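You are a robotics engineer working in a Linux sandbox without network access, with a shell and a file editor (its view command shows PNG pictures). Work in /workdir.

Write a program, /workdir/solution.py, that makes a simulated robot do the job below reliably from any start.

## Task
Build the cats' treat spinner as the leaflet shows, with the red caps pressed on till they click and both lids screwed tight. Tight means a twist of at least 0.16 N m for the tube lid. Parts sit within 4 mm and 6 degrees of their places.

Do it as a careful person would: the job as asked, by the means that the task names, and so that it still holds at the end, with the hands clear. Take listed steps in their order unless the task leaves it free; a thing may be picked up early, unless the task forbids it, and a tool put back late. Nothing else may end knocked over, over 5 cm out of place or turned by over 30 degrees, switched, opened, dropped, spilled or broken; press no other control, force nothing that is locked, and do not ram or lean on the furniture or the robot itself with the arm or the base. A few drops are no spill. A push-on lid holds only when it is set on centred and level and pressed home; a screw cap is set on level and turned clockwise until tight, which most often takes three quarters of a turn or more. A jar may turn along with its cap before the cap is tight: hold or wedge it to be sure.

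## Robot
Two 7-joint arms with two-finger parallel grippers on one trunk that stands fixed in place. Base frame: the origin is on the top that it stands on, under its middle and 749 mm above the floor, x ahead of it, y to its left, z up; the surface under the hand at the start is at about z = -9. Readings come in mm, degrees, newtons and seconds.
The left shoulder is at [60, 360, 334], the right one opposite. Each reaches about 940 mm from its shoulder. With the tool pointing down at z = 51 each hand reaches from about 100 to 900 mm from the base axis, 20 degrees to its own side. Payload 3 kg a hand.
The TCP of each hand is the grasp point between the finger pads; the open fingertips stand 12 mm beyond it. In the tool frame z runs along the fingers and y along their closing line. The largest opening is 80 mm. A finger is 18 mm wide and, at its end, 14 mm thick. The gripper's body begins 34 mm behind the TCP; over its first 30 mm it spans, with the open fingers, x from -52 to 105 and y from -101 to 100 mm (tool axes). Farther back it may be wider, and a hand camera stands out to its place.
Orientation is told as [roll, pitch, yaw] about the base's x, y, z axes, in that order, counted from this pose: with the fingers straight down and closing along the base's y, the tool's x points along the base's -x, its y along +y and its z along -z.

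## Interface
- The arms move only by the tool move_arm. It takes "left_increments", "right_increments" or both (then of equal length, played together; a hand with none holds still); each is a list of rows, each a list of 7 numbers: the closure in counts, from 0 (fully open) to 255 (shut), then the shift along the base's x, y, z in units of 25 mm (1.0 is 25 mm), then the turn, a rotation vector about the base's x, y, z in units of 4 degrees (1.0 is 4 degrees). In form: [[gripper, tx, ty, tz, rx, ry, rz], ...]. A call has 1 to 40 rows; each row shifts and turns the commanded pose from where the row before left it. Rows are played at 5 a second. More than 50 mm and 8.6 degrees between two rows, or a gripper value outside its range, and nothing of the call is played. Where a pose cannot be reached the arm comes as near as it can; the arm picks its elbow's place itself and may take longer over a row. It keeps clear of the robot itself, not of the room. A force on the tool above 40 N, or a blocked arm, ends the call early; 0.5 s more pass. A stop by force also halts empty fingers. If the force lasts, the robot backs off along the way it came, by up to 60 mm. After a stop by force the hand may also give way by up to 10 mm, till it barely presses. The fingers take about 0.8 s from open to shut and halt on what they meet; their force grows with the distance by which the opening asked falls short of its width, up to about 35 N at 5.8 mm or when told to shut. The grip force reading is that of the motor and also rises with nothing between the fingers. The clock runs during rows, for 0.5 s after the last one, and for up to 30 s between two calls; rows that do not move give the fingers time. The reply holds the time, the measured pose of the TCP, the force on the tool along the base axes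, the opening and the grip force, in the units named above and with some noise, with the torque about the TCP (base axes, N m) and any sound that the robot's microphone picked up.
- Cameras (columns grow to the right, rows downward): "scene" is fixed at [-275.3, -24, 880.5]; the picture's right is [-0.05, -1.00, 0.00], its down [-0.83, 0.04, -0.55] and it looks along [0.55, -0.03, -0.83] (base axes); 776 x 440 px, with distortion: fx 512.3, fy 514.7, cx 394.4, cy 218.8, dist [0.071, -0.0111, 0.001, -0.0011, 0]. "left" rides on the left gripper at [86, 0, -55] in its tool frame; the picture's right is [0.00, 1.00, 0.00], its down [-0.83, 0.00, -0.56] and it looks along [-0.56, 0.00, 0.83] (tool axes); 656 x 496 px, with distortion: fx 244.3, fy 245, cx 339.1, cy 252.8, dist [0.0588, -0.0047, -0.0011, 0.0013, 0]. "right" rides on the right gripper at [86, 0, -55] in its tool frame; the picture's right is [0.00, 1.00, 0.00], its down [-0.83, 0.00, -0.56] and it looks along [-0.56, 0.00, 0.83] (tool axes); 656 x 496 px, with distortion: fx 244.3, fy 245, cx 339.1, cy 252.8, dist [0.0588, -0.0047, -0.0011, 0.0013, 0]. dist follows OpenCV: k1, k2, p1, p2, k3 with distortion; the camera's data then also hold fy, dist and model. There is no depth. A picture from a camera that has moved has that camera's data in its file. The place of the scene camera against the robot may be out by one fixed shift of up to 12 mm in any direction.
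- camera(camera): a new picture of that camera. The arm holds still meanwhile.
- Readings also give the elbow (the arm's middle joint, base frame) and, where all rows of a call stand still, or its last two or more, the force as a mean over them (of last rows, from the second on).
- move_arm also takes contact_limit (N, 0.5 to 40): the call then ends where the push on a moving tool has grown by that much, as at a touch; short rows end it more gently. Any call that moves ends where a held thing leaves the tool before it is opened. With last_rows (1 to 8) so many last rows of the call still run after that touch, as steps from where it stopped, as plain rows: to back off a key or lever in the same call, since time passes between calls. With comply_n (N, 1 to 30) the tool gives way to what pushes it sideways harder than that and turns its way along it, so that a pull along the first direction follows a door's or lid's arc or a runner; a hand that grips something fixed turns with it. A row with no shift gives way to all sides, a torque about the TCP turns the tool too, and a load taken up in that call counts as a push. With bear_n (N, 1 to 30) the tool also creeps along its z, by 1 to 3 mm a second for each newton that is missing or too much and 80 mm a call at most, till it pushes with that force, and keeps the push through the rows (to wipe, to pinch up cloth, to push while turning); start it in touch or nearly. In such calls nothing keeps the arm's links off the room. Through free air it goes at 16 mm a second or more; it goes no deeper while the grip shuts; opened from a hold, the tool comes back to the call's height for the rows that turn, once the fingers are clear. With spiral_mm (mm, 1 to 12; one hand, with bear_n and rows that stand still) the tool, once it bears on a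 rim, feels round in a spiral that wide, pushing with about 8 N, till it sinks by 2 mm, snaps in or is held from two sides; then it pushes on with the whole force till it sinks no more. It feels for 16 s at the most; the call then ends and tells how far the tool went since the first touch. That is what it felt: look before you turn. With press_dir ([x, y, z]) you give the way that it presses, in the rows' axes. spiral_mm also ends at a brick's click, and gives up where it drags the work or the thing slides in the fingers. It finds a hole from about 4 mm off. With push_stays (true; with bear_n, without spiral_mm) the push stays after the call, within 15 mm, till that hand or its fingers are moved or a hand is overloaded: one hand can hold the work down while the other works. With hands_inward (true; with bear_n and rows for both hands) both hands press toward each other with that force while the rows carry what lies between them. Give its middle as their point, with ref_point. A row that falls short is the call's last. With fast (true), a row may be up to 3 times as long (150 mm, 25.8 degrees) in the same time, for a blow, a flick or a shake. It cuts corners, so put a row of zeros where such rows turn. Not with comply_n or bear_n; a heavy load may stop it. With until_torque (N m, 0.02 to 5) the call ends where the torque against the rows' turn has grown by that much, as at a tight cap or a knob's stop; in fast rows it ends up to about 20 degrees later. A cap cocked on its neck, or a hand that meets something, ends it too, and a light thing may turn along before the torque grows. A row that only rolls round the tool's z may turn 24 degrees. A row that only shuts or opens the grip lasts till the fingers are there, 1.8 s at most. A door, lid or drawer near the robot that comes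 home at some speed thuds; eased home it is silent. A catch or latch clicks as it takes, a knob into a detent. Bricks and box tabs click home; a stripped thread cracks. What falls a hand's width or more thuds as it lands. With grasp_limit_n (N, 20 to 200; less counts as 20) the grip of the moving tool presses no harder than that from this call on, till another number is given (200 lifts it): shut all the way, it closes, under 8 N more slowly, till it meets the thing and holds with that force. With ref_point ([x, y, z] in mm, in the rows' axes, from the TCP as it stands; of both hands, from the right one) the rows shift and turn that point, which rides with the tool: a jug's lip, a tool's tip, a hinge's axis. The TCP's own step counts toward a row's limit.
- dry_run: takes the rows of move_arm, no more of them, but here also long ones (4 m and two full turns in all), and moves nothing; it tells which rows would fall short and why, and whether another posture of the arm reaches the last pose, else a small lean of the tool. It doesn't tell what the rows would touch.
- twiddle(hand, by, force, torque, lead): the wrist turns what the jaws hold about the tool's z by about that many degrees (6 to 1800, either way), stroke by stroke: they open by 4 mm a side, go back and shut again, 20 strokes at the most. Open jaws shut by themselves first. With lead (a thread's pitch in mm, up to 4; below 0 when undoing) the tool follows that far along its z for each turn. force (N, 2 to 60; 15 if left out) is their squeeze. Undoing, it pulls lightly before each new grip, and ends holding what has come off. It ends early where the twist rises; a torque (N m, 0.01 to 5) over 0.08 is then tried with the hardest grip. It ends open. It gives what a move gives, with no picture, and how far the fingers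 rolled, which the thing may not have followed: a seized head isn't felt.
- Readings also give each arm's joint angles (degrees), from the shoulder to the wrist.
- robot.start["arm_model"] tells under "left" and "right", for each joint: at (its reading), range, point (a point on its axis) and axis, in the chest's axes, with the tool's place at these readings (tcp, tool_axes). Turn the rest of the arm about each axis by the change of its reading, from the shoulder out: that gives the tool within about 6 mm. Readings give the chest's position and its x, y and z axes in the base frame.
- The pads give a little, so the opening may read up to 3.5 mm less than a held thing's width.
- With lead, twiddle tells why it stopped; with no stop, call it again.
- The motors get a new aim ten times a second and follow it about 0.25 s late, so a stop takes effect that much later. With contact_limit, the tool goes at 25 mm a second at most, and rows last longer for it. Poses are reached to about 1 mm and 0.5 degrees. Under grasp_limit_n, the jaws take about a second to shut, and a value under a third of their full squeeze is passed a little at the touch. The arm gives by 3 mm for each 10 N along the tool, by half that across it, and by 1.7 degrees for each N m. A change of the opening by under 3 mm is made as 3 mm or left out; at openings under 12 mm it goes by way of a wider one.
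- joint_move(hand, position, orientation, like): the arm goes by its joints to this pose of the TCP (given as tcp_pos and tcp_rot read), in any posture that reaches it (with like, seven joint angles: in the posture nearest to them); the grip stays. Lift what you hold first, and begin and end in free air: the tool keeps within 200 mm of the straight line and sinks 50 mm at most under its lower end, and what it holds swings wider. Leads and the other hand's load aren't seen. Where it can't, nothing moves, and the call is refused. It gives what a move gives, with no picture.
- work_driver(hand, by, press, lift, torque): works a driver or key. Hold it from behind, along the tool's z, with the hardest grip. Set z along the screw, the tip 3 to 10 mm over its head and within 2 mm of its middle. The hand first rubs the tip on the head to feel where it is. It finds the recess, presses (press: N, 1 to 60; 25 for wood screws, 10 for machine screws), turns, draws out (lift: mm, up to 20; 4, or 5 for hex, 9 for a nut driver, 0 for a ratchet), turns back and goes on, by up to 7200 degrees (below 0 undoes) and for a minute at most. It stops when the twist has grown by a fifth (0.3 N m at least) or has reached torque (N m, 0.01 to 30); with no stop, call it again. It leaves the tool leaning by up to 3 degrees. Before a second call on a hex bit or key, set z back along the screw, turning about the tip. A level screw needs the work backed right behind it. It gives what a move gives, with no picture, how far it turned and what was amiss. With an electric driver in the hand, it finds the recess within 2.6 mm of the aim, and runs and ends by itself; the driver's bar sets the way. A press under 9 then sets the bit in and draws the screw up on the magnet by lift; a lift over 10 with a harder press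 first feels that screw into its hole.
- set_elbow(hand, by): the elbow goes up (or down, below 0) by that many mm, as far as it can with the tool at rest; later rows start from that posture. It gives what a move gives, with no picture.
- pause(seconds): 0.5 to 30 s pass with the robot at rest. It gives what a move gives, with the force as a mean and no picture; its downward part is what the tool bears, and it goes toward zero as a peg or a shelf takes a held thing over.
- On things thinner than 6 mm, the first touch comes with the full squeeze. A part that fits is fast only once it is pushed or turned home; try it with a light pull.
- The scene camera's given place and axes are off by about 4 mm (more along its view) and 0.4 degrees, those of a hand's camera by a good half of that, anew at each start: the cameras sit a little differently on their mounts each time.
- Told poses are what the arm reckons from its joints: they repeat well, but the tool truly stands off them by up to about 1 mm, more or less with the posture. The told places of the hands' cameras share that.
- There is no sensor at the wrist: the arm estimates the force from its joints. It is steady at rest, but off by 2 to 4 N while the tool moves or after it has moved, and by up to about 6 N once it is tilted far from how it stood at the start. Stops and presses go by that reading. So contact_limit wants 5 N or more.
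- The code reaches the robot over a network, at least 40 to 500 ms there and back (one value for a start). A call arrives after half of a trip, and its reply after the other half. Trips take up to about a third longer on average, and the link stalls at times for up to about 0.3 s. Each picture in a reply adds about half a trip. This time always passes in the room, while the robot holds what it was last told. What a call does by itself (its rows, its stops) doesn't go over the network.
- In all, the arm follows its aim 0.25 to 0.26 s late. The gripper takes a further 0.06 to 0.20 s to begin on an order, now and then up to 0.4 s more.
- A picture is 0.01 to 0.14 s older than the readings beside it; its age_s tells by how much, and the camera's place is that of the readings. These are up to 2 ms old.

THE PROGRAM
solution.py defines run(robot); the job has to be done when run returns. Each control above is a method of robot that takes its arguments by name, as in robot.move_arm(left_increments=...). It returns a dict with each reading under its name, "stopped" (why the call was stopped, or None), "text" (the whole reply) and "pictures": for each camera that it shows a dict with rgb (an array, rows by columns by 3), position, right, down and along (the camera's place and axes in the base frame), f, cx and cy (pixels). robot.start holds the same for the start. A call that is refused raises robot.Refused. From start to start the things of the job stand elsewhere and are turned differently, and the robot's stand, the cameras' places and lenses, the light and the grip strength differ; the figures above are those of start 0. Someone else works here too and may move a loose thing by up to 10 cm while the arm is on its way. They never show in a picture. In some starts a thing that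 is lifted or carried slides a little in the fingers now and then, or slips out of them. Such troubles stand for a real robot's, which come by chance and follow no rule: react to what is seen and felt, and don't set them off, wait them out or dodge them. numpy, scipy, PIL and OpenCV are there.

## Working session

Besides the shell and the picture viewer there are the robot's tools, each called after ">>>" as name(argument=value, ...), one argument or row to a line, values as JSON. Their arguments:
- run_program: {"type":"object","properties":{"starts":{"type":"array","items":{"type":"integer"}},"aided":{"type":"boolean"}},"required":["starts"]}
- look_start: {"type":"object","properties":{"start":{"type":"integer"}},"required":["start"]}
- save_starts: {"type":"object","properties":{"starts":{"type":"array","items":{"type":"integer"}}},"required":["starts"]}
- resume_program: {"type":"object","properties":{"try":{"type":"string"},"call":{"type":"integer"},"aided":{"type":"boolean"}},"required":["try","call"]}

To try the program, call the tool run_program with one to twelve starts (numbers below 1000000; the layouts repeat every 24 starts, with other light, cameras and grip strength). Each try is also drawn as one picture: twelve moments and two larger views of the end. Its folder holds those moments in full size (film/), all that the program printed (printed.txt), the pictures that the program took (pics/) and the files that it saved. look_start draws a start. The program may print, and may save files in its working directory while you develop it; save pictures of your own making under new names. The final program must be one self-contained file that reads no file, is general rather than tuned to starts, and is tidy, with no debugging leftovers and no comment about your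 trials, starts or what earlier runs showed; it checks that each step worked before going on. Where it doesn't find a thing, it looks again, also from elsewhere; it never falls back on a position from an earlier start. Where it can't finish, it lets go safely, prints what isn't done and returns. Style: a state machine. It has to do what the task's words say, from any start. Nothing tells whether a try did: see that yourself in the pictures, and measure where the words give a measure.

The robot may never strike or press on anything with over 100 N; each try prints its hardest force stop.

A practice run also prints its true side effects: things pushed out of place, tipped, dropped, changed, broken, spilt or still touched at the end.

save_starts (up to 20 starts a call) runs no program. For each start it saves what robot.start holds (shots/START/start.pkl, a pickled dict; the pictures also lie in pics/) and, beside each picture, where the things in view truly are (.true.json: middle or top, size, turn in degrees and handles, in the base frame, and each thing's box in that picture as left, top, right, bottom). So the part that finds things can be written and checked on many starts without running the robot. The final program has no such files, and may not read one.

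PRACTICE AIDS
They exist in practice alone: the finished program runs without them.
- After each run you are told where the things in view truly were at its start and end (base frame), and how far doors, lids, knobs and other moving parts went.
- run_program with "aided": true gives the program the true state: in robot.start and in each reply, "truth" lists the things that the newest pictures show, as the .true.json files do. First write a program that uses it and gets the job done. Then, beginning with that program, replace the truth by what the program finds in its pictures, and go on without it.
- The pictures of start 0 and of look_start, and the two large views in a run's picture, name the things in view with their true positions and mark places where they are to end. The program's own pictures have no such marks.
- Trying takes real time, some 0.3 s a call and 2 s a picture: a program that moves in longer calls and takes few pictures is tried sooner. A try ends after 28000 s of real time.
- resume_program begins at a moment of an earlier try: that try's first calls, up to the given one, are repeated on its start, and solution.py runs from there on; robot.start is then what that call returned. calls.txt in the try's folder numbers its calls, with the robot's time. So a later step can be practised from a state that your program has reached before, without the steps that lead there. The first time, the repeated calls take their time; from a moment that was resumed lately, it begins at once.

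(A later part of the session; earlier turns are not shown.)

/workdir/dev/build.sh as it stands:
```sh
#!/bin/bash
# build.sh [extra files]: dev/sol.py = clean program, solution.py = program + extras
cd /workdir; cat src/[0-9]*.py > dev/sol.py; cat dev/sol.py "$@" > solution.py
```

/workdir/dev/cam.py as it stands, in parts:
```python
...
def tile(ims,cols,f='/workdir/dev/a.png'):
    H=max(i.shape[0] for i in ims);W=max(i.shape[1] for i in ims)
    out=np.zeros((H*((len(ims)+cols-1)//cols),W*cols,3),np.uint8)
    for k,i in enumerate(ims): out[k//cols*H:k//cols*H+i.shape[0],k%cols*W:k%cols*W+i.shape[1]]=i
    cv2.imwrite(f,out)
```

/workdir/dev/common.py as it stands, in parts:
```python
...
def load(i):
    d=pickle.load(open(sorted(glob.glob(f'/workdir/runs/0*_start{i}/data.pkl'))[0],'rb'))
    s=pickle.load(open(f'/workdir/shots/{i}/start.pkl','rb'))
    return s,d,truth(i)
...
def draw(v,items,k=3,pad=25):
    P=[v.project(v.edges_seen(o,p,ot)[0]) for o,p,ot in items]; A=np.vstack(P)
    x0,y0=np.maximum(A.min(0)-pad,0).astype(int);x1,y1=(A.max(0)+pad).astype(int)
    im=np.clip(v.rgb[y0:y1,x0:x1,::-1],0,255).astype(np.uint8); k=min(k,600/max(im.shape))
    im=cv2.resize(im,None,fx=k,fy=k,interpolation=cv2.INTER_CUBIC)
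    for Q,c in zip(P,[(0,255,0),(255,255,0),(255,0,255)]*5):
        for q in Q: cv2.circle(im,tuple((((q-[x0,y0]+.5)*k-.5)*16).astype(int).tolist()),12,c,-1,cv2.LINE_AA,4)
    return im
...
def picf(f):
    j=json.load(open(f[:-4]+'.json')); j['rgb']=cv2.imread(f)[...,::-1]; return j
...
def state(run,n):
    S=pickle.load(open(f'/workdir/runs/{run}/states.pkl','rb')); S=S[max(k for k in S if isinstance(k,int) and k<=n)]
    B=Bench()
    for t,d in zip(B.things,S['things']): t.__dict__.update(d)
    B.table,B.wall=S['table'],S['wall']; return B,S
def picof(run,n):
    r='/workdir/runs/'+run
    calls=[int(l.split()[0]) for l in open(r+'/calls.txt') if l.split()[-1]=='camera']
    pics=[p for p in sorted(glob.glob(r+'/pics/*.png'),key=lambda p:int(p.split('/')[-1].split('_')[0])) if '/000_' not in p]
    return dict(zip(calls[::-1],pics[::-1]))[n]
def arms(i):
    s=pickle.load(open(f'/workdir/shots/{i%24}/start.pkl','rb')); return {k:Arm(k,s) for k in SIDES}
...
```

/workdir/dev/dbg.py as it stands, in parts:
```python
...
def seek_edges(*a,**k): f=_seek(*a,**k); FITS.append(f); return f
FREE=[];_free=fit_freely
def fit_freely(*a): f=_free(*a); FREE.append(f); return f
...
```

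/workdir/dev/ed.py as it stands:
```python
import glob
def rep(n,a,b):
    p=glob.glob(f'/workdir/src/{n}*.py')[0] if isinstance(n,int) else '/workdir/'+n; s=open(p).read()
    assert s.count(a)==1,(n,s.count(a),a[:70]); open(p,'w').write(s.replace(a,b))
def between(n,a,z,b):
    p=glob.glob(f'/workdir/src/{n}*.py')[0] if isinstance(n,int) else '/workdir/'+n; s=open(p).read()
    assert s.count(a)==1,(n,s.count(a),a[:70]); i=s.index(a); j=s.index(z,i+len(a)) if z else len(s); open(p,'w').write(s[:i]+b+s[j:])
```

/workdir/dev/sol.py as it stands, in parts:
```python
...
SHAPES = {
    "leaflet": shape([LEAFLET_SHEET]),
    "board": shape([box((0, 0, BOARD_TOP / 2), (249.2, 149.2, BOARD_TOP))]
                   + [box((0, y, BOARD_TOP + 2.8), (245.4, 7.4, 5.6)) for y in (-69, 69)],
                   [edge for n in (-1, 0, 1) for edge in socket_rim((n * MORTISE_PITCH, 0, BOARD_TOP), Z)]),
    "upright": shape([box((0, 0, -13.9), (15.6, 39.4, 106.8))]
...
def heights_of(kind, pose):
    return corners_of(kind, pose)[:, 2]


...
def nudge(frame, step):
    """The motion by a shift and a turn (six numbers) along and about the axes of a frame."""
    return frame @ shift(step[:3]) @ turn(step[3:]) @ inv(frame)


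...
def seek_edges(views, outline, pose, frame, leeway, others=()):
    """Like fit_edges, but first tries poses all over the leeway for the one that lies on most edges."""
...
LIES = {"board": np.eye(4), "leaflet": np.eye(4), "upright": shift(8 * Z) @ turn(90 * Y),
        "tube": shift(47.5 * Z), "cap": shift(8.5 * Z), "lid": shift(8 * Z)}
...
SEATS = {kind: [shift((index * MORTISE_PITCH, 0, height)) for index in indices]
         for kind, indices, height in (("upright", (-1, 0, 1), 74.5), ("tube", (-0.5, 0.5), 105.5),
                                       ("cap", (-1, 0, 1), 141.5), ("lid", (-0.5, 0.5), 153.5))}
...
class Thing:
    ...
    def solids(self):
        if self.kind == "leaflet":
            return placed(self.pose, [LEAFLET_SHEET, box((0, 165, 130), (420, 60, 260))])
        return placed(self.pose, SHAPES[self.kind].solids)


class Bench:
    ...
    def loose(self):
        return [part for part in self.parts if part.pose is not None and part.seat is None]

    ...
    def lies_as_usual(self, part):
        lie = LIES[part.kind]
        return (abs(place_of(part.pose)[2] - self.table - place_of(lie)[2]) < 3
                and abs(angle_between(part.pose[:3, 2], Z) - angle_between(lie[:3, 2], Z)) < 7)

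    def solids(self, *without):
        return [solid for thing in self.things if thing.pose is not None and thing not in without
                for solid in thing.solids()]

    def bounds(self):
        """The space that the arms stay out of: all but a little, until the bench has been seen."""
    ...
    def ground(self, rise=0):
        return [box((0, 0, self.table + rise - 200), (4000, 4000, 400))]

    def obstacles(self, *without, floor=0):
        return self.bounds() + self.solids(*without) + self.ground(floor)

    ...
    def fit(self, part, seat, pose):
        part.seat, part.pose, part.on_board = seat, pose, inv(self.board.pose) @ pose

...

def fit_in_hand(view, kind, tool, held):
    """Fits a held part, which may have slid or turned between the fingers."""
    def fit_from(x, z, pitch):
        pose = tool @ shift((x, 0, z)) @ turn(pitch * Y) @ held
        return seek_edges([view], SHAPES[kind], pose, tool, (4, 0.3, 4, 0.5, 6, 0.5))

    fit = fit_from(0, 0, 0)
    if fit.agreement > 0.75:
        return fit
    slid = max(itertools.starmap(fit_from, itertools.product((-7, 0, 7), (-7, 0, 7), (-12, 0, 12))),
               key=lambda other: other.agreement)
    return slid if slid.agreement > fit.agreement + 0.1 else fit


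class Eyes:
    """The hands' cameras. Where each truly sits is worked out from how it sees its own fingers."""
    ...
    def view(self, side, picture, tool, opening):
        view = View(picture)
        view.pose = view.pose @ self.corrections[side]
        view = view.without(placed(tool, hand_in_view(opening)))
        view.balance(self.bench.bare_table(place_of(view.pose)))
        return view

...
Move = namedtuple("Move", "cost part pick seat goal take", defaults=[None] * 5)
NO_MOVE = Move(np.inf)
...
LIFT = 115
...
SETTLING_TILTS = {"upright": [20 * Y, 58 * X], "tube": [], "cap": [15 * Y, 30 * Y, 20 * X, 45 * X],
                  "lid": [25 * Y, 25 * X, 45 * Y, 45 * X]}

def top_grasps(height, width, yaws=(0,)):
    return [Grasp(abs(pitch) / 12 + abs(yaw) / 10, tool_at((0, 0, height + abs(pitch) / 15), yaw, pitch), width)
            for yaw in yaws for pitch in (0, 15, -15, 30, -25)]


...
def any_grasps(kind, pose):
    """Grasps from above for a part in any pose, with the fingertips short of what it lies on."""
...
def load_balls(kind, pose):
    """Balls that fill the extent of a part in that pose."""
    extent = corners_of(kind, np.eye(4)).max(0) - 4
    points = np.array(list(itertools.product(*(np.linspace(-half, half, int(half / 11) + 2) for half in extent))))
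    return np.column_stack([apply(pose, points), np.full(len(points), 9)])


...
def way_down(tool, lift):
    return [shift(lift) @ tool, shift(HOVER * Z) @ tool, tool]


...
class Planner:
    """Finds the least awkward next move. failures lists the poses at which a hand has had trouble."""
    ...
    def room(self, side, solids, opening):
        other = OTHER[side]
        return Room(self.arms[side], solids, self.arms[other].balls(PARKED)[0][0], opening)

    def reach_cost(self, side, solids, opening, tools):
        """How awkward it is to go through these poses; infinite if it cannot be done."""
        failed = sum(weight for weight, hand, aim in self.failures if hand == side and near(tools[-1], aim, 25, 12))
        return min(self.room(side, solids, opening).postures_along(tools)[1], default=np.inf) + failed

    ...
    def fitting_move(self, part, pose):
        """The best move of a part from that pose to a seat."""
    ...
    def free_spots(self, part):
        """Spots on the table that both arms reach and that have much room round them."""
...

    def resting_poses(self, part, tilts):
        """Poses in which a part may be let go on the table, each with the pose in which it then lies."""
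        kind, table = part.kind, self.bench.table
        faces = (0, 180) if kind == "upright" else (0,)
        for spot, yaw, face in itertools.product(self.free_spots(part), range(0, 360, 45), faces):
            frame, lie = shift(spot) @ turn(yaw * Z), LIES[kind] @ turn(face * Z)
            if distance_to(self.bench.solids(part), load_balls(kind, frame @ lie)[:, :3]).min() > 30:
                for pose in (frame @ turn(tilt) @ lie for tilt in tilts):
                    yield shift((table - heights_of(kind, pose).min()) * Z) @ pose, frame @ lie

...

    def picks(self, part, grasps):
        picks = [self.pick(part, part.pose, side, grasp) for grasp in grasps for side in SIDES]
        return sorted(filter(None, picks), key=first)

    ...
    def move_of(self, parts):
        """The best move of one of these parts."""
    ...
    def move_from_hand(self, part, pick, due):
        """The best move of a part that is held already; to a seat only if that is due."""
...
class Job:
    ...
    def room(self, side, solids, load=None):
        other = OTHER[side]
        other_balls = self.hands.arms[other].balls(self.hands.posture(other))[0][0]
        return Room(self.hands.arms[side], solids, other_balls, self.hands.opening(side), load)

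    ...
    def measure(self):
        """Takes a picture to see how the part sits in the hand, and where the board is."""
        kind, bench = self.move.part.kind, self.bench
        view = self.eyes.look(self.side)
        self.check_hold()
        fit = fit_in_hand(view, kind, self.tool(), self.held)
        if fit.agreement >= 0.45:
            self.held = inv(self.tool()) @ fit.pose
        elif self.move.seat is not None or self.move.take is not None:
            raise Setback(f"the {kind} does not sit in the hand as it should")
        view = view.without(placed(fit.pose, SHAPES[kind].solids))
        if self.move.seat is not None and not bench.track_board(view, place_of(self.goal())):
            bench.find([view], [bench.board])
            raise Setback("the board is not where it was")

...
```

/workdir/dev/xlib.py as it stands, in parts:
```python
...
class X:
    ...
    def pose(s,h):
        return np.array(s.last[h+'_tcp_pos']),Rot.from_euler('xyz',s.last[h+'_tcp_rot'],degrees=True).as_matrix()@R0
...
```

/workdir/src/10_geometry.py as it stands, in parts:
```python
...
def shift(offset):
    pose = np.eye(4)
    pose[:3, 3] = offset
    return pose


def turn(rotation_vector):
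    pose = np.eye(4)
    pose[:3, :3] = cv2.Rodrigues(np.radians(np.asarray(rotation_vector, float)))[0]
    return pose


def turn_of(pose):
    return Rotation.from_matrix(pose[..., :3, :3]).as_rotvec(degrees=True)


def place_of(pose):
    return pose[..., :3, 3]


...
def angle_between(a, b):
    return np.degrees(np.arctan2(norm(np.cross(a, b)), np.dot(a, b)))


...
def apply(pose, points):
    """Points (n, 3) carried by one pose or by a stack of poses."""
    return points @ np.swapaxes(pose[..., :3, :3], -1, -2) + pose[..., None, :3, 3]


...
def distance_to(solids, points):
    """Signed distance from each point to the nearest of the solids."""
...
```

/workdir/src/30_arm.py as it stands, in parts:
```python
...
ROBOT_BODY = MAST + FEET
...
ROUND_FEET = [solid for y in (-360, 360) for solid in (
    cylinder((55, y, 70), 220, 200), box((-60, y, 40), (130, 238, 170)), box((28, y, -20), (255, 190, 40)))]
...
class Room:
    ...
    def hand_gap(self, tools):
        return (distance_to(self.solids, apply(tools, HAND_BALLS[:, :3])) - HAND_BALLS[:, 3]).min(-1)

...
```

>>> run_program(
  starts=[7],
  aided=true,
)

```text
start 7: the program crashed; ended at 1525 s after 743 calls; force stops 0; side effects: none; picture: runs/028_start7/film.png
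truly, at the start (base frame, mm): spinner board middle [266.0, -203.0, 13.0], turned -152.0 degrees; slotted upright middle [99.0, 150.0, 4.0], turned 60.0 degrees; slotted upright middle [225.0, 94.0, 4.0], turned 34.0 degrees; slotted upright middle [134.0, -96.0, 4.0], turned 59.0 degrees; treat tube middle [412.0, -436.0, 44.0], turned -25.0 degrees; treat tube middle [530.0, -336.0, 44.0], turned -147.0 degrees; end cap middle [422.0, -80.0, 5.0], turned 34.0 degrees; end cap middle [409.0, 103.0, 5.0], turned -148.0 degrees; end cap middle [381.0, 220.0, 5.0], turned -114.0 degrees; tube lid middle [497.0, -167.0, 5.0], turned -157.0 degrees; tube lid middle [473.0, -538.0, 5.0], turned -103.0 degrees; leaflet middle [774.0, -219.0, 129.0], turned -56.0 degrees
truly, at the end (base frame, mm): spinner board middle [267.0, -203.0, 13.0], turned -152.0 degrees; slotted upright middle [335.0, -167.0, 71.0], turned -152.0 degrees; slotted upright middle [266.0, -203.0, 71.0], turned -152.0 degrees; slotted upright middle [198.0, -240.0, 71.0], turned -152.0 degrees; treat tube middle [302.0, -185.0, 102.0], turned 28.0 degrees; treat tube middle [611.0, -232.0, 18.0], turned -62.0 degrees; end cap middle [422.0, -80.0, 5.0], turned 34.0 degrees; end cap middle [409.0, 103.0, 5.0], turned -148.0 degrees; end cap middle [381.0, 220.0, 5.0], turned -114.0 degrees; tube lid middle [220.0, -39.0, 5.0], turned 165.0 degrees; tube lid middle [473.0, -538.0, 5.0], turned -103.0 degrees
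Not done: 1 of the 2 tubes hung in the slots.
Not done: 3 of the 3 caps clicked on.
Not done: 2 of the 2 lids screwed tight.
The last setback: there is no way to move the next tube.
Traceback (most recent call last):
  File "solution.py", line 2106, in run
    if RESUME is None: j.run(); j.dump(State.DONE); return
                       ~~~~~^^
  File "solution.py", line 1636, in run
    state = self.step(state)
  File "solution.py", line 2089, in step
    new=Job.step(s,state); m=s.move; x=''
  File "solution.py", line 1640, in step
    return getattr(self, state.name.lower())()
           ~~~~~~~~~~~~~~~~~~~~~~~~~~~~~~~~~^^
  File "solution.py", line 2066, in finish
    r=Job.finish(s); s.hands.robot.camera(camera='scene'); b=[t for t in s.truth if KIND.get(t['name'])=='board']
                     ~~~~~~~~~~~~~~~~~~~~^^^^^^^^^^^^^^^^
  File "solution.py", line 2051, in camera
    s.n+=1; r=cam(**k); s.truth=r.get('truth',[]); c=k['camera']; STATES['look',s.n]=(c,H.tool(c),H.opening(c),s.truth,s.held); return r
                                                                                        ~~~~~~^^^
  File "solution.py", line 1150, in tool
    pose = shift(self.reading[side + "_tcp_pos"])
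                 ~~~~~~~~~~~~^^^^^^^^^^^^^^^^^^^
KeyError: 'scene_tcp_pos'
```

```bash
cd /workdir/dev && sed -i "s/c=k\['camera'\]; STATES/c=k['camera'].replace('scene','left'); STATES/" dbg.py; ./L 028_start7 | grep -E "CHOOSE|SETBACK|NOTE|REPLAN|REFUSED" | cut -c1-200 | head -40; ./P 028_start7 1 1 0 2>/dev/null; cat t25.py; cat P
```

```text
#25 38s CHOOSE (2) upright left seat 0 cost 1.7 slant 45 open 56 at [134.6 -97.5 4.9]
#51 109s CHOOSE (1) upright right seat 1 cost 1.1 slant 55 open 56 at [225.7 92.9 4.8]
#79 163s CHOOSE (11) upright right seat None cost 4.6 slant 105 open 56 at [99. 149.3 4.9] to [280. 140. 4.]
 #119 NOTE fallen upright spot [280. 141. 8.] 6 views ([279.6, 140.6, 4. ]), 90, [171., 299., 8.])) err[-0.4 -0.4 -0. ] tilt90 ['0.91/1057']
#119 245s CHOOSE (0) upright right seat 2 cost 1.0 slant 55 open 56 at [279.6 140.6 4. ]
#131 276s CARRY (2) SETBACK the right arm was stopped on its way
 #163 REFUSED left [277 179 144] [-82 66 100 170 -76 68 -2] [-73 59 97 162 -73 63 -63] it found no way there; nothing moved
 #163 REFUSED left [277 179 144] [-78 87 95 169 -85 88 1] [-73 59 97 162 -73 63 -63] it found no way there; nothing moved
 #163 REFUSED left [277 179 144] [-82 66 100 170 -76 68 -2] [-73 59 97 162 -73 63 -63] it found no way there; nothing moved
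 #163 REFUSED left [277 179 144] [-78 87 95 169 -85 88 1] [-73 59 97 162 -73 63 -63] it found no way there; nothing moved
 #182 NOTE fallen upright spot [277. 129. 19.] 6 views ([276.1, 132.8, 4. ]), 90, [165., 294., 8.])) err[0.1 -0.2 -0. ] tilt90 ['0.91/1029']
#182 379s CHOOSE (0) upright left seat 2 cost 1.2 slant 55 open 56 at [276.1 132.8 4. ]
#209 441s CHOOSE (2) tube right seat 1 cost 3.1 slant 15 open 60 at [531.3 -337.4 44.5]
#225 472s CARRY (3) SETBACK INJECTED drop at [472. -255. 262.]
 #270 NOTE fallen tube spot [612. -232. 21.] 6 views ([611.8, -231.9, 17.9]), 90, [292., -186., 22.])) err[0.8 0.1 -0.1] tilt90 ['0.72/1378']
#270 551s CHOOSE (2) tube right seat 1 cost 3.5 slant 25 open 60 at [411.5 -437.1 44.5]
#288 614s ALIGN (9) SETBACK the tube does not sit in the hand as it should
#289 620s REPLAN (0) tube right seat 1 cost 2.1 slant 25 open 60 at False
#296 632s ALIGN (9) SETBACK the tube does not sit in the hand as it should
#297 638s REPLAN (4) tube right seat None cost 3.7 slant 24 open 60 at False to [220. -40. 44.3]
#328 692s CHOOSE (1) tube left seat 1 cost 0.8 slant 0 open 60 at [220.6 -40.1 44.6]
#356 747s CHOOSE (25) lid left seat None cost 3.8 slant 7 open 65 at [497.7 -167.9 5. ] to [220. -40. 4.9]
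#375 809s CHOOSE (5) SETBACK there is no way to move the next tube
#400 855s CHOOSE (5) SETBACK there is no way to move the next tube
#424 902s CHOOSE (5) SETBACK there is no way to move the next tube
#448 950s CHOOSE (5) SETBACK there is no way to move the next tube
#472 998s CHOOSE (5) SETBACK there is no way to move the next tube
#496 1044s CHOOSE (5) SETBACK there is no way to move the next tube
#520 1091s CHOOSE (5) SETBACK there is no way to move the next tube
#544 1138s CHOOSE (5) SETBACK there is no way to move the next tube
#568 1184s CHOOSE (5) SETBACK there is no way to move the next tube
#592 1231s CHOOSE (5) SETBACK there is no way to move the next tube
#616 1278s CHOOSE (5) SETBACK there is no way to move the next tube
#640 1326s CHOOSE (5) SETBACK there is no way to move the next tube
#664 1372s CHOOSE (5) SETBACK there is no way to move the next tube
#688 1418s CHOOSE (5) SETBACK there is no way to move the next tube
#712 1464s CHOOSE (5) SETBACK there is no way to move the next tube
#736 1510s CHOOSE (5) SETBACK there is no way to move the next tube
from common import *
np.set_printoptions(precision=0)
for i in map(int,sys.argv[1:]):
    B=pickle.load(open(f'bench{i}.pkl','rb')); A=arms(i)
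    while True:
        kind=next((k for k in SEATS if B.open_seats(k)),None)
        if kind is None: print(i,'ok'); break
        P=Planner(B,A); m=P.best_move(kind)
        if m is None:
            print(i,kind,'board',place_of(B.board.pose),yaw_of(B.board.pose),[(s,place_of(B.board.pose@SEATS[kind][s])) for s in B.open_seats(kind)])
            for s in B.open_seats(kind):
                print([round(P.best_fit(kind,s,sd,g)[0],1) for sd in SIDES for g in GRASPS[kind]])
                print([[int(P.room('left',B.obstacles(),56).hand_gap(T)) for T in way_in(kind,B.board.pose@SEATS[kind][s]@turn(a*Z),g.tool,B.board.pose)] for g in GRASPS[kind] for a in (0,180)])
            for p in B.loose():
                if p.kind==kind: print(place_of(p.pose),[round(k.cost,1) for k in P.picks(p,any_grasps(kind,p.pose))[:4]],[round(k.cost,1) for k in P.picks(p,touches(kind,p.pose))[:4]])
            break
        if m.seat is None: m.part.pose=m.goal
        else: B.fit(m.part,m.seat,B.board.pose@SEATS[kind][m.seat]@m.goal)
#!/usr/bin/env python
# P run cols scale calls... : montage of the pictures of these camera calls
import sys,glob,subprocess
r='/workdir/runs/'+sys.argv[1]
calls=[l.split()[0] for l in open(r+'/calls.txt') if l.split()[-1]=='camera']
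pics=[p for p in sorted(glob.glob(r+'/pics/*.png')) if '/000_' not in p]
m=dict(zip(calls[::-1],pics[::-1]))
subprocess.run(['python','/workdir/dev/mont.py',*sys.argv[2:4],*[m[c.split(':')[0]]+''.join(':'+x for x in c.split(':')[1:]) for c in sys.argv[4:]]])
```

```bash
cd /workdir/dev && ./L 028_start7 | sed -n '/^#270/,/^#297/p' | cut -c1-170; grep camera ../runs/028_start7/calls.txt | awk '$1>375 && $1<400{print $1}'; ./P 028_start7 3 0.8 285 288 379
```

```text
#270 551s SEARCH (51) 
#270 551s CHOOSE (2) tube right seat 1 cost 3.5 slant 25 open 60 at [411.5 -437.1 44.5]
 #274 loose tube ([0.6, 0.9, -0.4]), 0.2) err[0.1 -0.2 0. ] tilt0
 #277 loose tube ([-0.6, 0.3, 0. ]), -0.1) err[-0.6 0.2 0.1] tilt0
 #278 mv [411.5 -435.7 74.9] F [3.3 0. -1.8] o 60.1
 #284 held [0.1 0.2 -0.8] [-0. 0. 0.2] ag ['0.21/151', '0.79/349'] err[-0.2 -0.1 0.7] tilt0 board [0. -0.3 0.9] err[-0.3 -0.7 0.1] tilt0
 #286 mv [301.2 -185.5 169.8] F [0.8 0.1 -1. ] o 43.3 h 37.8
 #288 held [0. 0. 0.] [0. 0. 0.] ag ['0.30/204', '0.27/158'] err[-0.3 -0.5 2. ] tilt0 board [0. 0. 0.] err[-0.3 -0.7 0.1] tilt0
#288 614s ALIGN (9) SETBACK the tube does not sit in the hand as it should
#289 620s RECOVER (4) 
#289 620s REPLAN (0) tube right seat 1 cost 2.1 slant 25 open 60 at False
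 #292 held [1.3 -0.1 0.5] [0.3 -1. 0.3] ag ['0.32/161', '0.82/348'] err[-0.2 -0.5 0.9] tilt0 board [-0. 0.2 0.1] err[-0.4 -0.5 0.3] tilt0
 #294 mv [299.5 -185.6 170.3] F [2. -0.4 -2.5] o 43.3 h 37.2
 #296 held [0. 0. -0.] [-0. -0. -0.] ag ['0.30/203', '0.29/144'] err[-0.1 -0.1 0.6] tilt1 board [0. 0. 0.] err[-0.4 -0.5 0.3] tilt0
#296 632s ALIGN (9) SETBACK the tube does not sit in the hand as it should
#297 638s RECOVER (4) 
380
383
386
389
394
397Traceback (most recent call last):
  File "/workdir/dev/./P", line 8, in <module>
    subprocess.run(['python','/workdir/dev/mont.py',*sys.argv[2:4],*[m[c.split(':')[0]]+''.join(':'+x for x in c.split(':')[1:]) for c in sys.argv[4:]]])
                                                                     ~^^^^^^^^^^^^^^^^^
KeyError: '285'
```

View /workdir/dev/a.png

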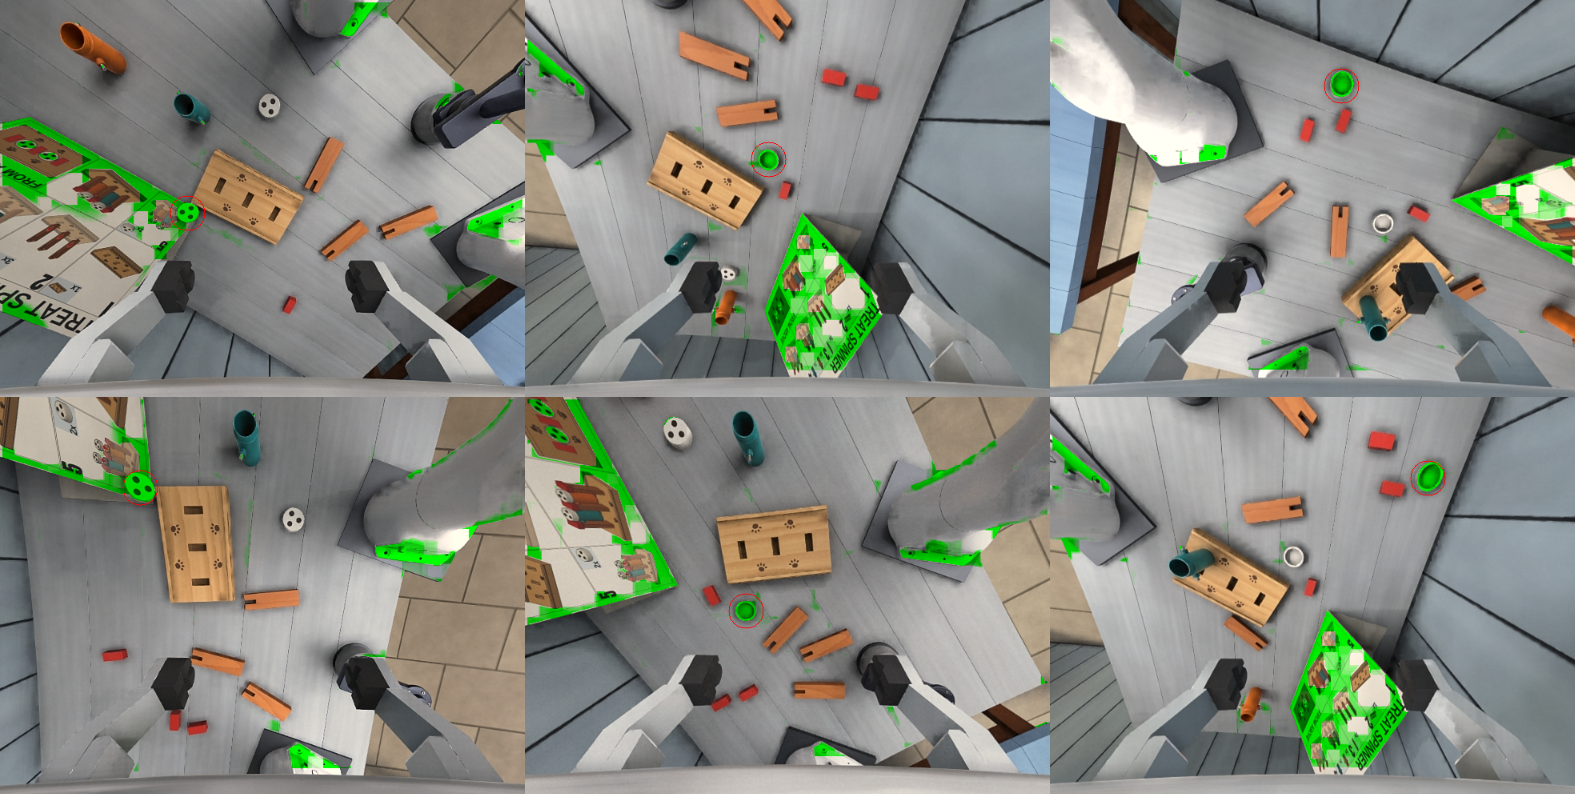

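```bash
cd /workdir/dev && cat >> common.py <<'E'
def look(run,n):
    """bench, view, tool, held, state at camera call n"""
    B,S=state(run,n-1); c,tool,op,truth,held=pickle.load(open(f'/workdir/runs/{run}/states.pkl','rb'))['look',n]
    E=Eyes(None,B); E.corrections=S['cor'] or state(run,60)[1]['cor']; return B,E.view(c,picf(picof(run,n)),tool,op),tool,held,S
def whole(v,k=1): return cv2.resize(v.rgb.clip(0,255).astype(np.uint8)[...,::-1],None,fx=k,fy=k,interpolation=cv2.INTER_AREA)
E
sed -i "s/^    pics=\[p for p in sorted(glob.glob(r+'\/pics\/\*.png'),key/    pics=[p for p in sorted(glob.glob(r+'\/pics\/*.png'),key/" common.py
cat > t.py <<'E'
from common import *
ims=[]
for n in (284,288):
    B,v,tool,held,S=look('028_start7',n); f=seek_edges([v],SHAPES['tube'],tool@held,tool,(4,.3,4,.5,6,.5)); print(f[1:]); ims.append(draw(v,[(SHAPES['tube'],f.pose,())],2,60))
ims.append(whole(look('028_start7',380)[1],.8))
tile(ims,3)
E
python t.py
```

```text
(np.float64(0.7094594594594594), 148)
(np.float64(0.32653061224489793), 147)
```

View /workdir/dev/a.png

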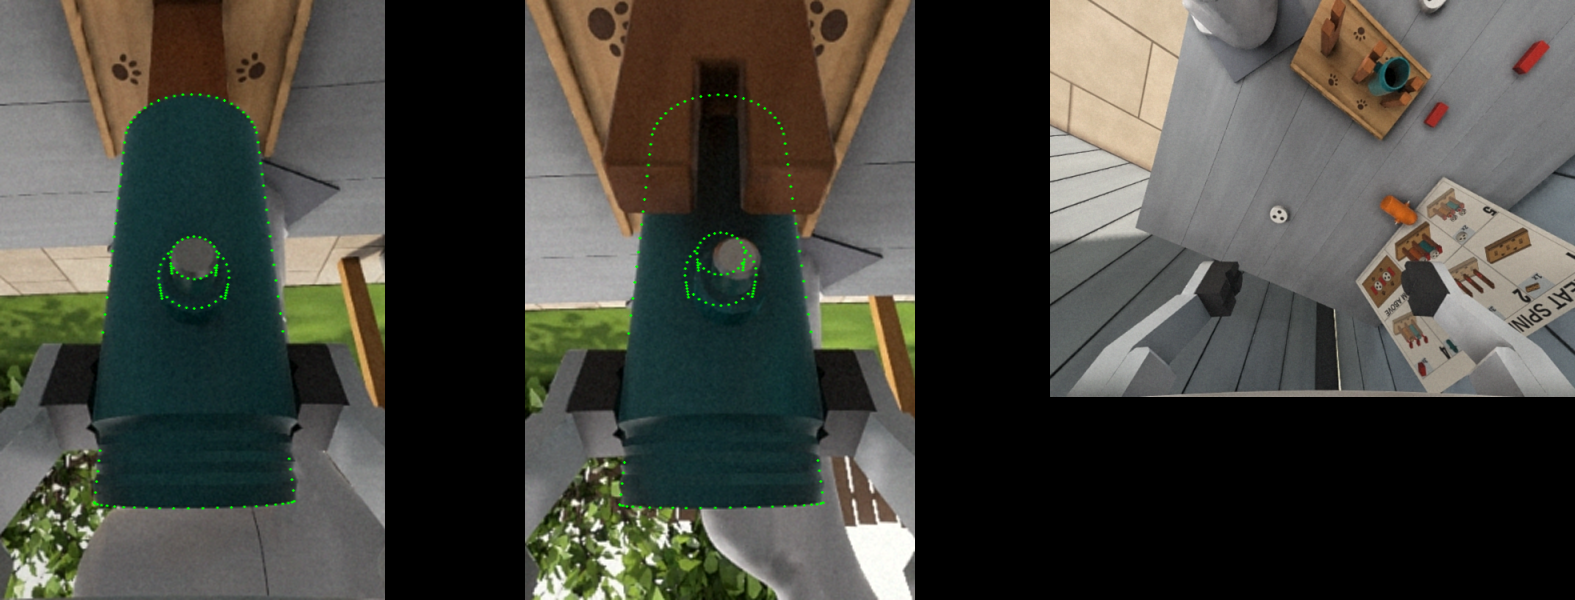

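```bash
cd /workdir/dev && cat > e.py <<'E'
from ed import *
between(65,'def fit_in_hand','    fit = fit_from(0, 0, 0)','''def fit_in_hand(view, kind, tool, held, others):
    """Fits a held part, which may have slid or turned between the fingers, or rolled if it is round."""
    def fit_from(x, z, pitch):
        frame = tool @ shift((x, 0, z)) @ turn(pitch * Y)
        along_part = frame @ turn(np.degrees(np.arctan2(held[0, 2], held[2, 2])) * Y)
        leeway = (4, 0.3, 4, 0.5, 6, 7 if kind in ("tube", "lid") else 0.5)
        return seek_edges([view], SHAPES[kind], frame @ held, along_part, leeway, others)

''')
rep(80,'self.tool(), self.held)\n        if fit','self.tool(), self.held, bench.solids())\n        if fit')
rep('dev/dbg.py',"FREE=[];","""_fih=fit_in_hand
def fit_in_hand(*a): f=_fih(*a); FITS.append(f); return f
FREE=[];""")
E
python e.py; ./build.sh dev/dbg.py dev/drop.py
cat > t.py <<'E'
from common import *
for n in (284,288,292,296):
    B,v,tool,held,S=look('028_start7',n); f=fit_in_hand(v,'tube',tool,held,B.solids()); print(f[1:],turn_of(inv(tool@held)@f.pose))
B,S=state('028_start7',376); P=Planner(B,arms(7)); p=[p for p in B.loose() if p.kind=='tube'][0]; print(p.pose, B.leaflet.pose,B.wall)
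G=list(any_grasps('tube',p.pose)); print(len(G))
for g in G: 
    T=p.pose@g.tool
    if abs(angle_between(g.tool[:3,2],-Z)-45)<16: print(place_of(g.tool),round(angle_between(g.tool[:3,2],-Z)),T[2,0].round(1),P.room('left',B.obstacles(p),44).hand_gap(T).round(),P.room('left',B.ground(),44).hand_gap(T).round())
picks=P.picks(p,G); print([(k.side[0],round(k.cost,1),round(angle_between(k.tool[:3,2],-Z)),round(k.tool[2,3])) for k in picks])
E
python t.py
```

```text
(np.float64(0.7114093959731543), 149) [ 0.1   0.   -0.19]
(np.float64(0.6090909090909091), 110) [-0.22  0.25 -4.06]
(np.float64(0.7905405405405406), 148) [-0.18  0.03 -3.94]
(np.float64(0.7142857142857143), 112) [-0.04  1.41 -3.75]
[[   0.42    0.19    0.88  611.79]
 [  -0.8    -0.38    0.47 -231.88]
 [   0.42   -0.91   -0.01   17.88]
 [   0.      0.      0.      1.  ]] [[   0.53    0.85    0.    686.  ]
 [  -0.85    0.53    0.   -268.  ]
 [   0.      0.      1.     -2.97]
 [   0.      0.      0.      1.  ]] (32, np.int64(665))
151
[-0.  0. 29.] 45 0.7 -27.0 13.0
[-0.  0. 29.] 38 0.8 -21.0 5.0
[-0.  0. 29.] 37 -0.8 -36.0 -36.0
[-0.  0. 29.] 45 -0.7 -27.0 -22.0
[ 4.21 -4.21 28.95] 60 0.5 -14.0 19.0
[ 4.2  -4.2  28.95] 53 0.6 -24.0 16.0
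[ 4.08 -4.08 28.96] 45 0.7 -27.0 11.0
[ 3.84 -3.84 28.96] 38 0.7 -24.0 6.0
[ 3.84 -3.84 28.96] 37 -0.7 -29.0 -29.0
[ 4.08 -4.08 28.96] 45 -0.7 -27.0 -15.0
[ 4.2  -4.2  28.95] 52 -0.6 -24.0 -1.0
[ 4.21 -4.21 28.95] 60 -0.5 -14.0 13.0
[ 0.   -8.   33.94] 45 0.6 -26.0 5.0
[-0.   -7.69 33.94] 38 0.7 -24.0 -0.0
[-0.   -7.69 33.94] 37 -0.7 -26.0 -26.0
[-0.   -8.   33.94] 45 -0.6 -26.0 -13.0
[-0.  0. 34.] 60 0.5 -15.0 30.0
[-0.  0. 34.] 53 0.6 -26.0 22.0
[-0.  0. 34.] 45 0.7 -22.0 13.0
[-0.  0. 34.] 38 0.8 -19.0 5.0
[-0.  0. 34.] 30 0.9 -13.0 -4.0
[-0.  0. 34.] 30 -0.9 -50.0 -50.0
[-0.  0. 34.] 37 -0.8 -36.0 -36.0
[-0.  0. 34.] 45 -0.7 -22.0 -22.0
[-0.  0. 34.] 53 -0.6 -26.0 -7.0
[-0.  0. 34.] 60 -0.5 -15.0 8.0
[ 4.23 -4.23 33.95] 60 0.5 -18.0 19.0
[ 4.23 -4.23 33.95] 53 0.6 -26.0 16.0
[ 4.1  -4.1  33.96] 45 0.7 -27.0 11.0
[ 3.87 -3.87 33.96] 38 0.7 -20.0 6.0
[ 3.87 -3.87 33.96] 37 -0.7 -29.0 -29.0
[ 4.1  -4.1  33.96] 45 -0.7 -27.0 -15.0
[ 4.23 -4.23 33.95] 52 -0.6 -26.0 -1.0
[ 4.23 -4.23 33.95] 60 -0.5 -18.0 13.0
[ -0.    -7.63 -22.06] 45 -0.6 -13.0 -13.0
[ -0.    -7.8  -22.06] 53 -0.6 -10.0 1.0
[ -0.    -7.81 -22.06] 60 -0.5 -4.0 12.0
[  0.06  -0.24 -22.  ] 60 -0.5 -3.0 8.0
[('r', np.float64(0.8), 90, -22), ('r', np.float64(0.9), 98, -22), ('r', np.float64(1.0), 83, -22), ('r', np.float64(1.0), 90, -22), ('r', np.float64(1.2), 83, -22), ('r', np.float64(1.2), 98, -22), ('r', np.float64(1.4), 105, -22), ('r', np.float64(1.6), 105, -22), ('l', np.float64(1.6), 98, -22), ('r', np.float64(1.6), 75, -22), ('l', np.float64(1.7), 90, -22), ('r', np.float64(1.7), 105, -22), ('l', np.float64(1.8), 105, -22), ('r', np.float64(1.8), 75, -22), ('r', np.float64(1.9), 105, -22), ('l', np.float64(2.0), 105, -22), ('r', np.float64(2.0), 112, -22), ('r', np.float64(2.1), 112, -22), ('r', np.float64(2.1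), 112, -22), ('l', np.float64(2.1), 112, -22), ('r', np.float64(2.2), 112, -22), ('r', np.float64(2.3), 97, -22), ('l', np.float64(2.4), 83, -22), ('l', np.float64(2.5), 112, -22), ('r', np.float64(2.6), 97, -22), ('r', np.float64(2.7), 120, -22), ('r', np.float64(2.8), 120, -22), ('l', np.float64(2.8), 120, -22), ('l', np.float64(2.9), 97, -22), ('r', np.float64(3.2), 120, -22), ('r', np.float64(3.4), 120, -22), ('l', np.float64(4.1), 120, -22), ('l', np.float64(4.2), 75, -22)]
```

```bash
cd /workdir/dev && cat > e.py <<'E'
from ed import *
rep(70,'''

def top_grasps''','''
# Tilts in which a part stays. It may be laid down so for a while, to get at it better.
STABLE_TILTS = {"upright": [90 * X], "tube": [90 * X, 180 * X], "cap": [90 * Y, 90 * X, 180 * X], "lid": [180 * X]}


def top_grasps''')
between(70,'    def resting_poses','    def picks(','''    def resting_poses(self, part, tilt):
        """Poses in which a part may be let go on the table, each with its proper lie at that spot."""
        kind, table = part.kind, self.bench.table
        faces = (0, 180) if kind == "upright" else (0,)
        senses = (1, -1) if norm(tilt) % 180 else (1,)
        for spot, yaw, face, sense in itertools.product(self.free_spots(part), range(0, 360, 45), faces, senses):
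            frame, lie = shift(spot) @ turn(yaw * Z), LIES[kind] @ turn(face * Z)
            pose = frame @ turn(sense * tilt) @ lie
            pose = shift((*(spot - place_of(pose))[:2], table - heights_of(kind, pose).min())) @ pose
            if distance_to(self.bench.solids(part), load_balls(kind, pose)[:, :3]).min() > 30:
                yield pose, frame @ lie

    def laying_move(self, part, picks):
        """The best move that lays a part down, with one of these picks, where it can be taken for fitting."""
        solids, best = self.bench.obstacles(part), NO_MOVE
        for tilt in [0 * X] + SETTLING_TILTS[part.kind] + STABLE_TILTS[part.kind]:
            stays = norm(tilt) >= 90
            for goal, settled in self.resting_poses(part, tilt) if picks and best.cost > 11 + 12 * stays else ():
                cost, pick = min(((pick.cost + self.reach_cost(pick.side, solids, pick.width + 12,
                                                               way_down(goal @ pick.tool, LIFT * Z)), pick)
                                  for pick in picks), key=first)
                if stays:
                    cost += 30 - min(distance_to(self.bench.solids(part) + ROUND_FEET, place_of(goal)), 170) / 20
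                elif 3.5 + 0.6 * cost < best.cost:
                    cost += min(self.fitting_move(part, settled).cost, 50)
                else:
                    continue
                best = min(best, Move(3 + 0.6 * cost, part, pick, None, goal), key=first)
            if best.cost < np.inf and part.pose is not None and self.bench.lies_as_usual(part) and norm(tilt) > 40:
                break
        return best

''')
rep(70,'''        for tilt in [0 * X] + SETTLING_TILTS[part.kind] + STABLE_TILTS[part.kind]:
''','''        upset = part.pose is None or not self.bench.lies_as_usual(part)
        for tilt in [0 * X] + SETTLING_TILTS[part.kind] + STABLE_TILTS[part.kind] * upset:
''')
rep(70,'''            if best.cost < np.inf and part.pose is not None and self.bench.lies_as_usual(part) and norm(tilt) > 40:
                break
''','')
E
python e.py; ./build.sh dev/dbg.py dev/drop.py
cat >> common.py <<'E'
def show(m):
    if m.cost==np.inf: return 'NONE'
    return '%s %s %.1f slant %d %s'%(m.part.kind,m.pick.side,m.cost,angle_between(m.pick.tool[:3,2],-Z),'seat %d'%m.seat if m.seat is not None else 'pass %d'%m.take.width if m.take else ('lay' if m.pick.width else 'drag')+' %s tilt %d'%(np.rint(place_of(m.goal)),angle_between(m.goal[:3,2],Z)))
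def chain(B,A,p,most=4):
    o=[]
    for _ in range(most):
        t=time.time(); P=Planner(B,A); m=P.move_of([p]); o.append(show(m)+' (%.0fs)'%(time.time()-t))
        if m.cost==np.inf or m.seat is not None: break
        if m.take:
            p.pose=None; m=Planner(B,A).move_from_hand(p,m.take._replace(cost=0),True); o.append(show(m))
            if m.cost==np.inf or m.seat is not None: break
        g=m.goal; up=(g@inv(LIES[p.kind]))[:3,2]; up=-up if p.kind=='upright' and up[2]<0 else up; a=angle_between(up,Z)
        if 1<a<80 and m.pick.width: c=np.cross(up,Z); g=nudge(shift(place_of(g)),[0,0,0,*(c/norm(c)*a)])@g; g=shift((B.table-heights_of(p.kind,g).min())*Z)@g
        p.pose=g
    return ' | '.join(o)
E
cat > t.py <<'E'
from common import *
B,S=state('028_start7',376); p=[p for p in B.loose() if p.kind=='tube'][0]; print(chain(B,arms(7),p))
E
python t.py
cat > t35.py <<'E'
from common import *
# random fallen poses against the half built spinner
rng=np.random.default_rng(int(sys.argv[1])); mode=sys.argv[3]
LI={'upright':[0*X,90*X],'tube':[90*X,180*X],'cap':[90*Y,180*X,180*X,90*X],'lid':[180*X]}
for it in range(int(sys.argv[2])):
    i=int(rng.integers(24)); B=pickle.load(open(f'bench{i}.pkl','rb')); kind=rng.choice(sys.argv[4:] or ['tube','cap','cap','lid','upright'])
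    for k in SEATS:
        ps=[p for p in B.parts if p.kind==k]
        for s,p in enumerate(ps[:-1] if k==kind else ps): B.fit(p,s,B.board.pose@SEATS[k][s])
        if k==kind: p=ps[-1]; break
    while 1:
        tl=LI[kind]+[0*X]*(mode=='board'); tl=tl[rng.integers(len(tl))]; xy=rng.uniform(-1,1,2)*((115,60) if mode=='board' else (250,200))
        g=B.board.pose@shift([*xy,0])@turn(rng.uniform(0,360)*Z)@turn(tl)@LIES[kind]; g=shift((B.table+27.2*(mode=='board')-heights_of(kind,g).min())*Z)@g
        if distance_to(B.solids(p)+ROBOT_BODY+B.bounds(),apply(g,SHAPES[kind].edges.points)+Z).min()>0.1 and g[0,3]>60: break
    p.pose=g; print(i,kind,tl.astype(int),np.rint(place_of(inv(B.board.pose)@g)[:2]),np.rint(place_of(g)[:2]),chain(B,arms(i),p),flush=True)
E
export OMP_NUM_THREADS=1; timeout 500 python t35.py 1 14 table > o1 2>&1 & timeout 500 python t35.py 2 14 table; wait; cat o1
```

```text
tube right 17.9 slant 97 lay [ 460. -340.   44.] tilt 180 (9s) | tube right 6.3 slant 172 pass 44 (13s) | tube left 0.4 slant 0 seat 0
20 cap [ 0 90  0] [ 150. -168.] [209.  27.] cap right 4.4 slant 75 lay [380.  20.   5.] tilt 29 (10s) | cap left 0.6 slant 0 seat 2 (0s)
7 upright [90  0  0] [-148. -177.] [ 217. -430.] upright right 20.6 slant 119 lay [280.  40.  16.] tilt 90 (9s) | upright right 17.6 slant 97 lay [280.  40.  16.] tilt 90 (24s) | upright right 17.6 slant 97 lay [280.  40.  16.] tilt 90 (23s) | upright right 17.6 slant 97 lay [280.  40.  16.] tilt 90 (22s)
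4 lid [180   0   0] [  31. -140.] [468. -51.] lid left 6.7 slant 172 pass 49 (8s) | lid right 1.2 slant 0 seat 1
16 lid [180   0   0] [ 90. 140.] [419. 168.] lid right 5.7 slant 180 pass 49 (7s) | lid left 0.1 slant 0 seat 1
10 cap [180   0   0] [ 47. 145.] [87. 45.] cap right 6.6 slant 144 drag [200. 110.  -1.] tilt 179 (4s) | cap right 5.9 slant 180 pass 46 (3s) | cap left 0.5 slant 0 seat 2
12 cap [90  0  0] [ 57. 140.] [384.   7.] cap right 6.0 slant 45 lay [340.  60.  11.] tilt 20 (8s) | cap right 0.7 slant 0 seat 2 (0s)
2 lid [180   0   0] [-22. 159.] [ 233. -231.] lid left 6.1 slant 180 pass 49 (10s) | lid right 1.0 slant 0 seat 1
10 cap [180   0   0] [ 46. 106.] [107.  13.] cap right 6.4 slant 134 drag [199. 105.  -1.] tilt 179 (3s) | cap right 5.9 slant 172 pass 46 (3s) | cap left 0.5 slant 0 seat 2
23 cap [ 0 90  0] [-233.  138.] [ 422. -458.] cap right 5.2 slant 75 lay [360. 160.   4.] tilt 29 (8s) | cap right 0.8 slant 0 seat 2 (0s)
2 cap [90  0  0] [ 12. 185.] [ 193. -220.] cap left 7.4 slant 59 lay [440. 100.  13.] tilt 20 (10s) | cap left 0.7 slant 0 seat 2 (0s)
2 lid [180   0   0] [  28. -183.] [479.  13.] lid left 5.7 slant 180 pass 49 (8s) | lid right 1.0 slant 0 seat 1
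11 upright [0 0 0] [-244.  -81.] [ 286. -258.] upright left 7.1 slant 79 drag [ 276. -297.    2.] tilt 89 (5s) | upright right 6.3 slant 45 seat 2 (0s)
18 lid [180   0   0] [-195. -177.] [ 517. -190.] lid left 5.7 slant 180 pass 49 (9s) | lid right 4.1 slant 0 lay [460.   0.   4.] tilt 0 | lid left 1.6 slant 0 seat 1 (0s)
19 cap [180   0   0] [ -91. -180.] [ 346. -392.] cap right 17.1 slant 157 lay [240.  80.  -1.] tilt 180 (39s) | cap right 16.1 slant 172 lay [360. 140.  -1.] tilt 180 (46s) | cap right 16.0 slant 180 lay [360. 140.  -1.] tilt 180 (46s) | cap right 16.0 slant 180 lay [360. 140.  -1.] tilt 180 (44s)
11 cap [90  0  0] [-170.  183.] [176.  -7.] cap right 4.9 slant 67 lay [320. 140.  10.] tilt 20 (9s) | cap right 0.3 slant 0 seat 2 (0s)
22 upright [90  0  0] [-113. -144.] [ 223. -392.] upright left 19.0 slant 82 lay [ 380. -380.   20.] tilt 90 (18s) | upright left 18.5 slant 82 lay [ 380. -380.   20.] tilt 90 (20s) | upright left 18.5 slant 82 lay [ 380. -380.   20.] tilt 90 (19s) | upright left 18.5 slant 82 lay [ 380. -380.   20.] tilt 90 (18s)
10 cap [180   0   0] [ 62. 111.] [118.  25.] cap left 7.5 slant 172 pass 46 (1s) | cap right 2.7 slant 0 seat 2
2 lid [180   0   0] [-230.   11.] [ 476. -310.] lid right 6.1 slant 172 pass 49 (7s) | lid left 0.2 slant 0 seat 1
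22 cap [ 0 90  0] [ 64. 136.] [250. -62.] cap left 8.0 slant 60 lay [240. -20.  13.] tilt 29 (6s) | cap left 1.0 slant 0 seat 2 (0s)
19 cap [90  0  0] [-184.  131.] [ 125. -153.] cap left 5.5 slant 97 lay [340.  40.  13.] tilt 45 (9s) | cap left 0.9 slant 0 seat 2 (0s)
18 lid [180   0   0] [-154.  121.] [ 314. -412.] lid right 7.4 slant 157 pass 49 (5s) | lid left 1.5 slant 0 seat 1
11 tube [90  0  0] [214. -98.] [651.  19.] NONE (3s)
17 lid [180   0   0] [153. 185.] [205. -38.] lid left 5.9 slant 172 pass 49 (7s) | lid right 0.6 slant 0 seat 1
15 tube [90  0  0] [172.   9.] [  99. -183.] tube left 13.5 slant 119 pass 44 (13s) | tube right 3.3 slant 29 lay [520. -40.  44.] tilt 0 | tube left 0.5 slant 0 seat 1 (0s)
21 tube [90  0  0] [178.  95.] [436. -47.] tube left 17.2 slant 90 lay [560. 240.  15.] tilt 90 (15s) | tube right 4.4 slant 67 lay [500. -40.  41.] tilt 0 (8s) | tube left 0.3 slant 0 seat 1 (0s)
16 tube [180   0   0] [-127.  107.] [458. -48.] tube left 6.1 slant 180 pass 44 (10s) | tube right 0.4 slant 0 seat 1
20 upright [0 0 0] [ 163. -134.] [188.  -3.] upright left 5.8 slant 89 lay [560.  80.   0.] tilt 90 (8s) | upright left 3.5 slant 45 seat 2 (0s)
1 lid [180   0   0] [  96. -129.] [546. -10.] lid left 5.8 slant 180 pass 49 (6s) | lid right 0.3 slant 0 seat 1
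```

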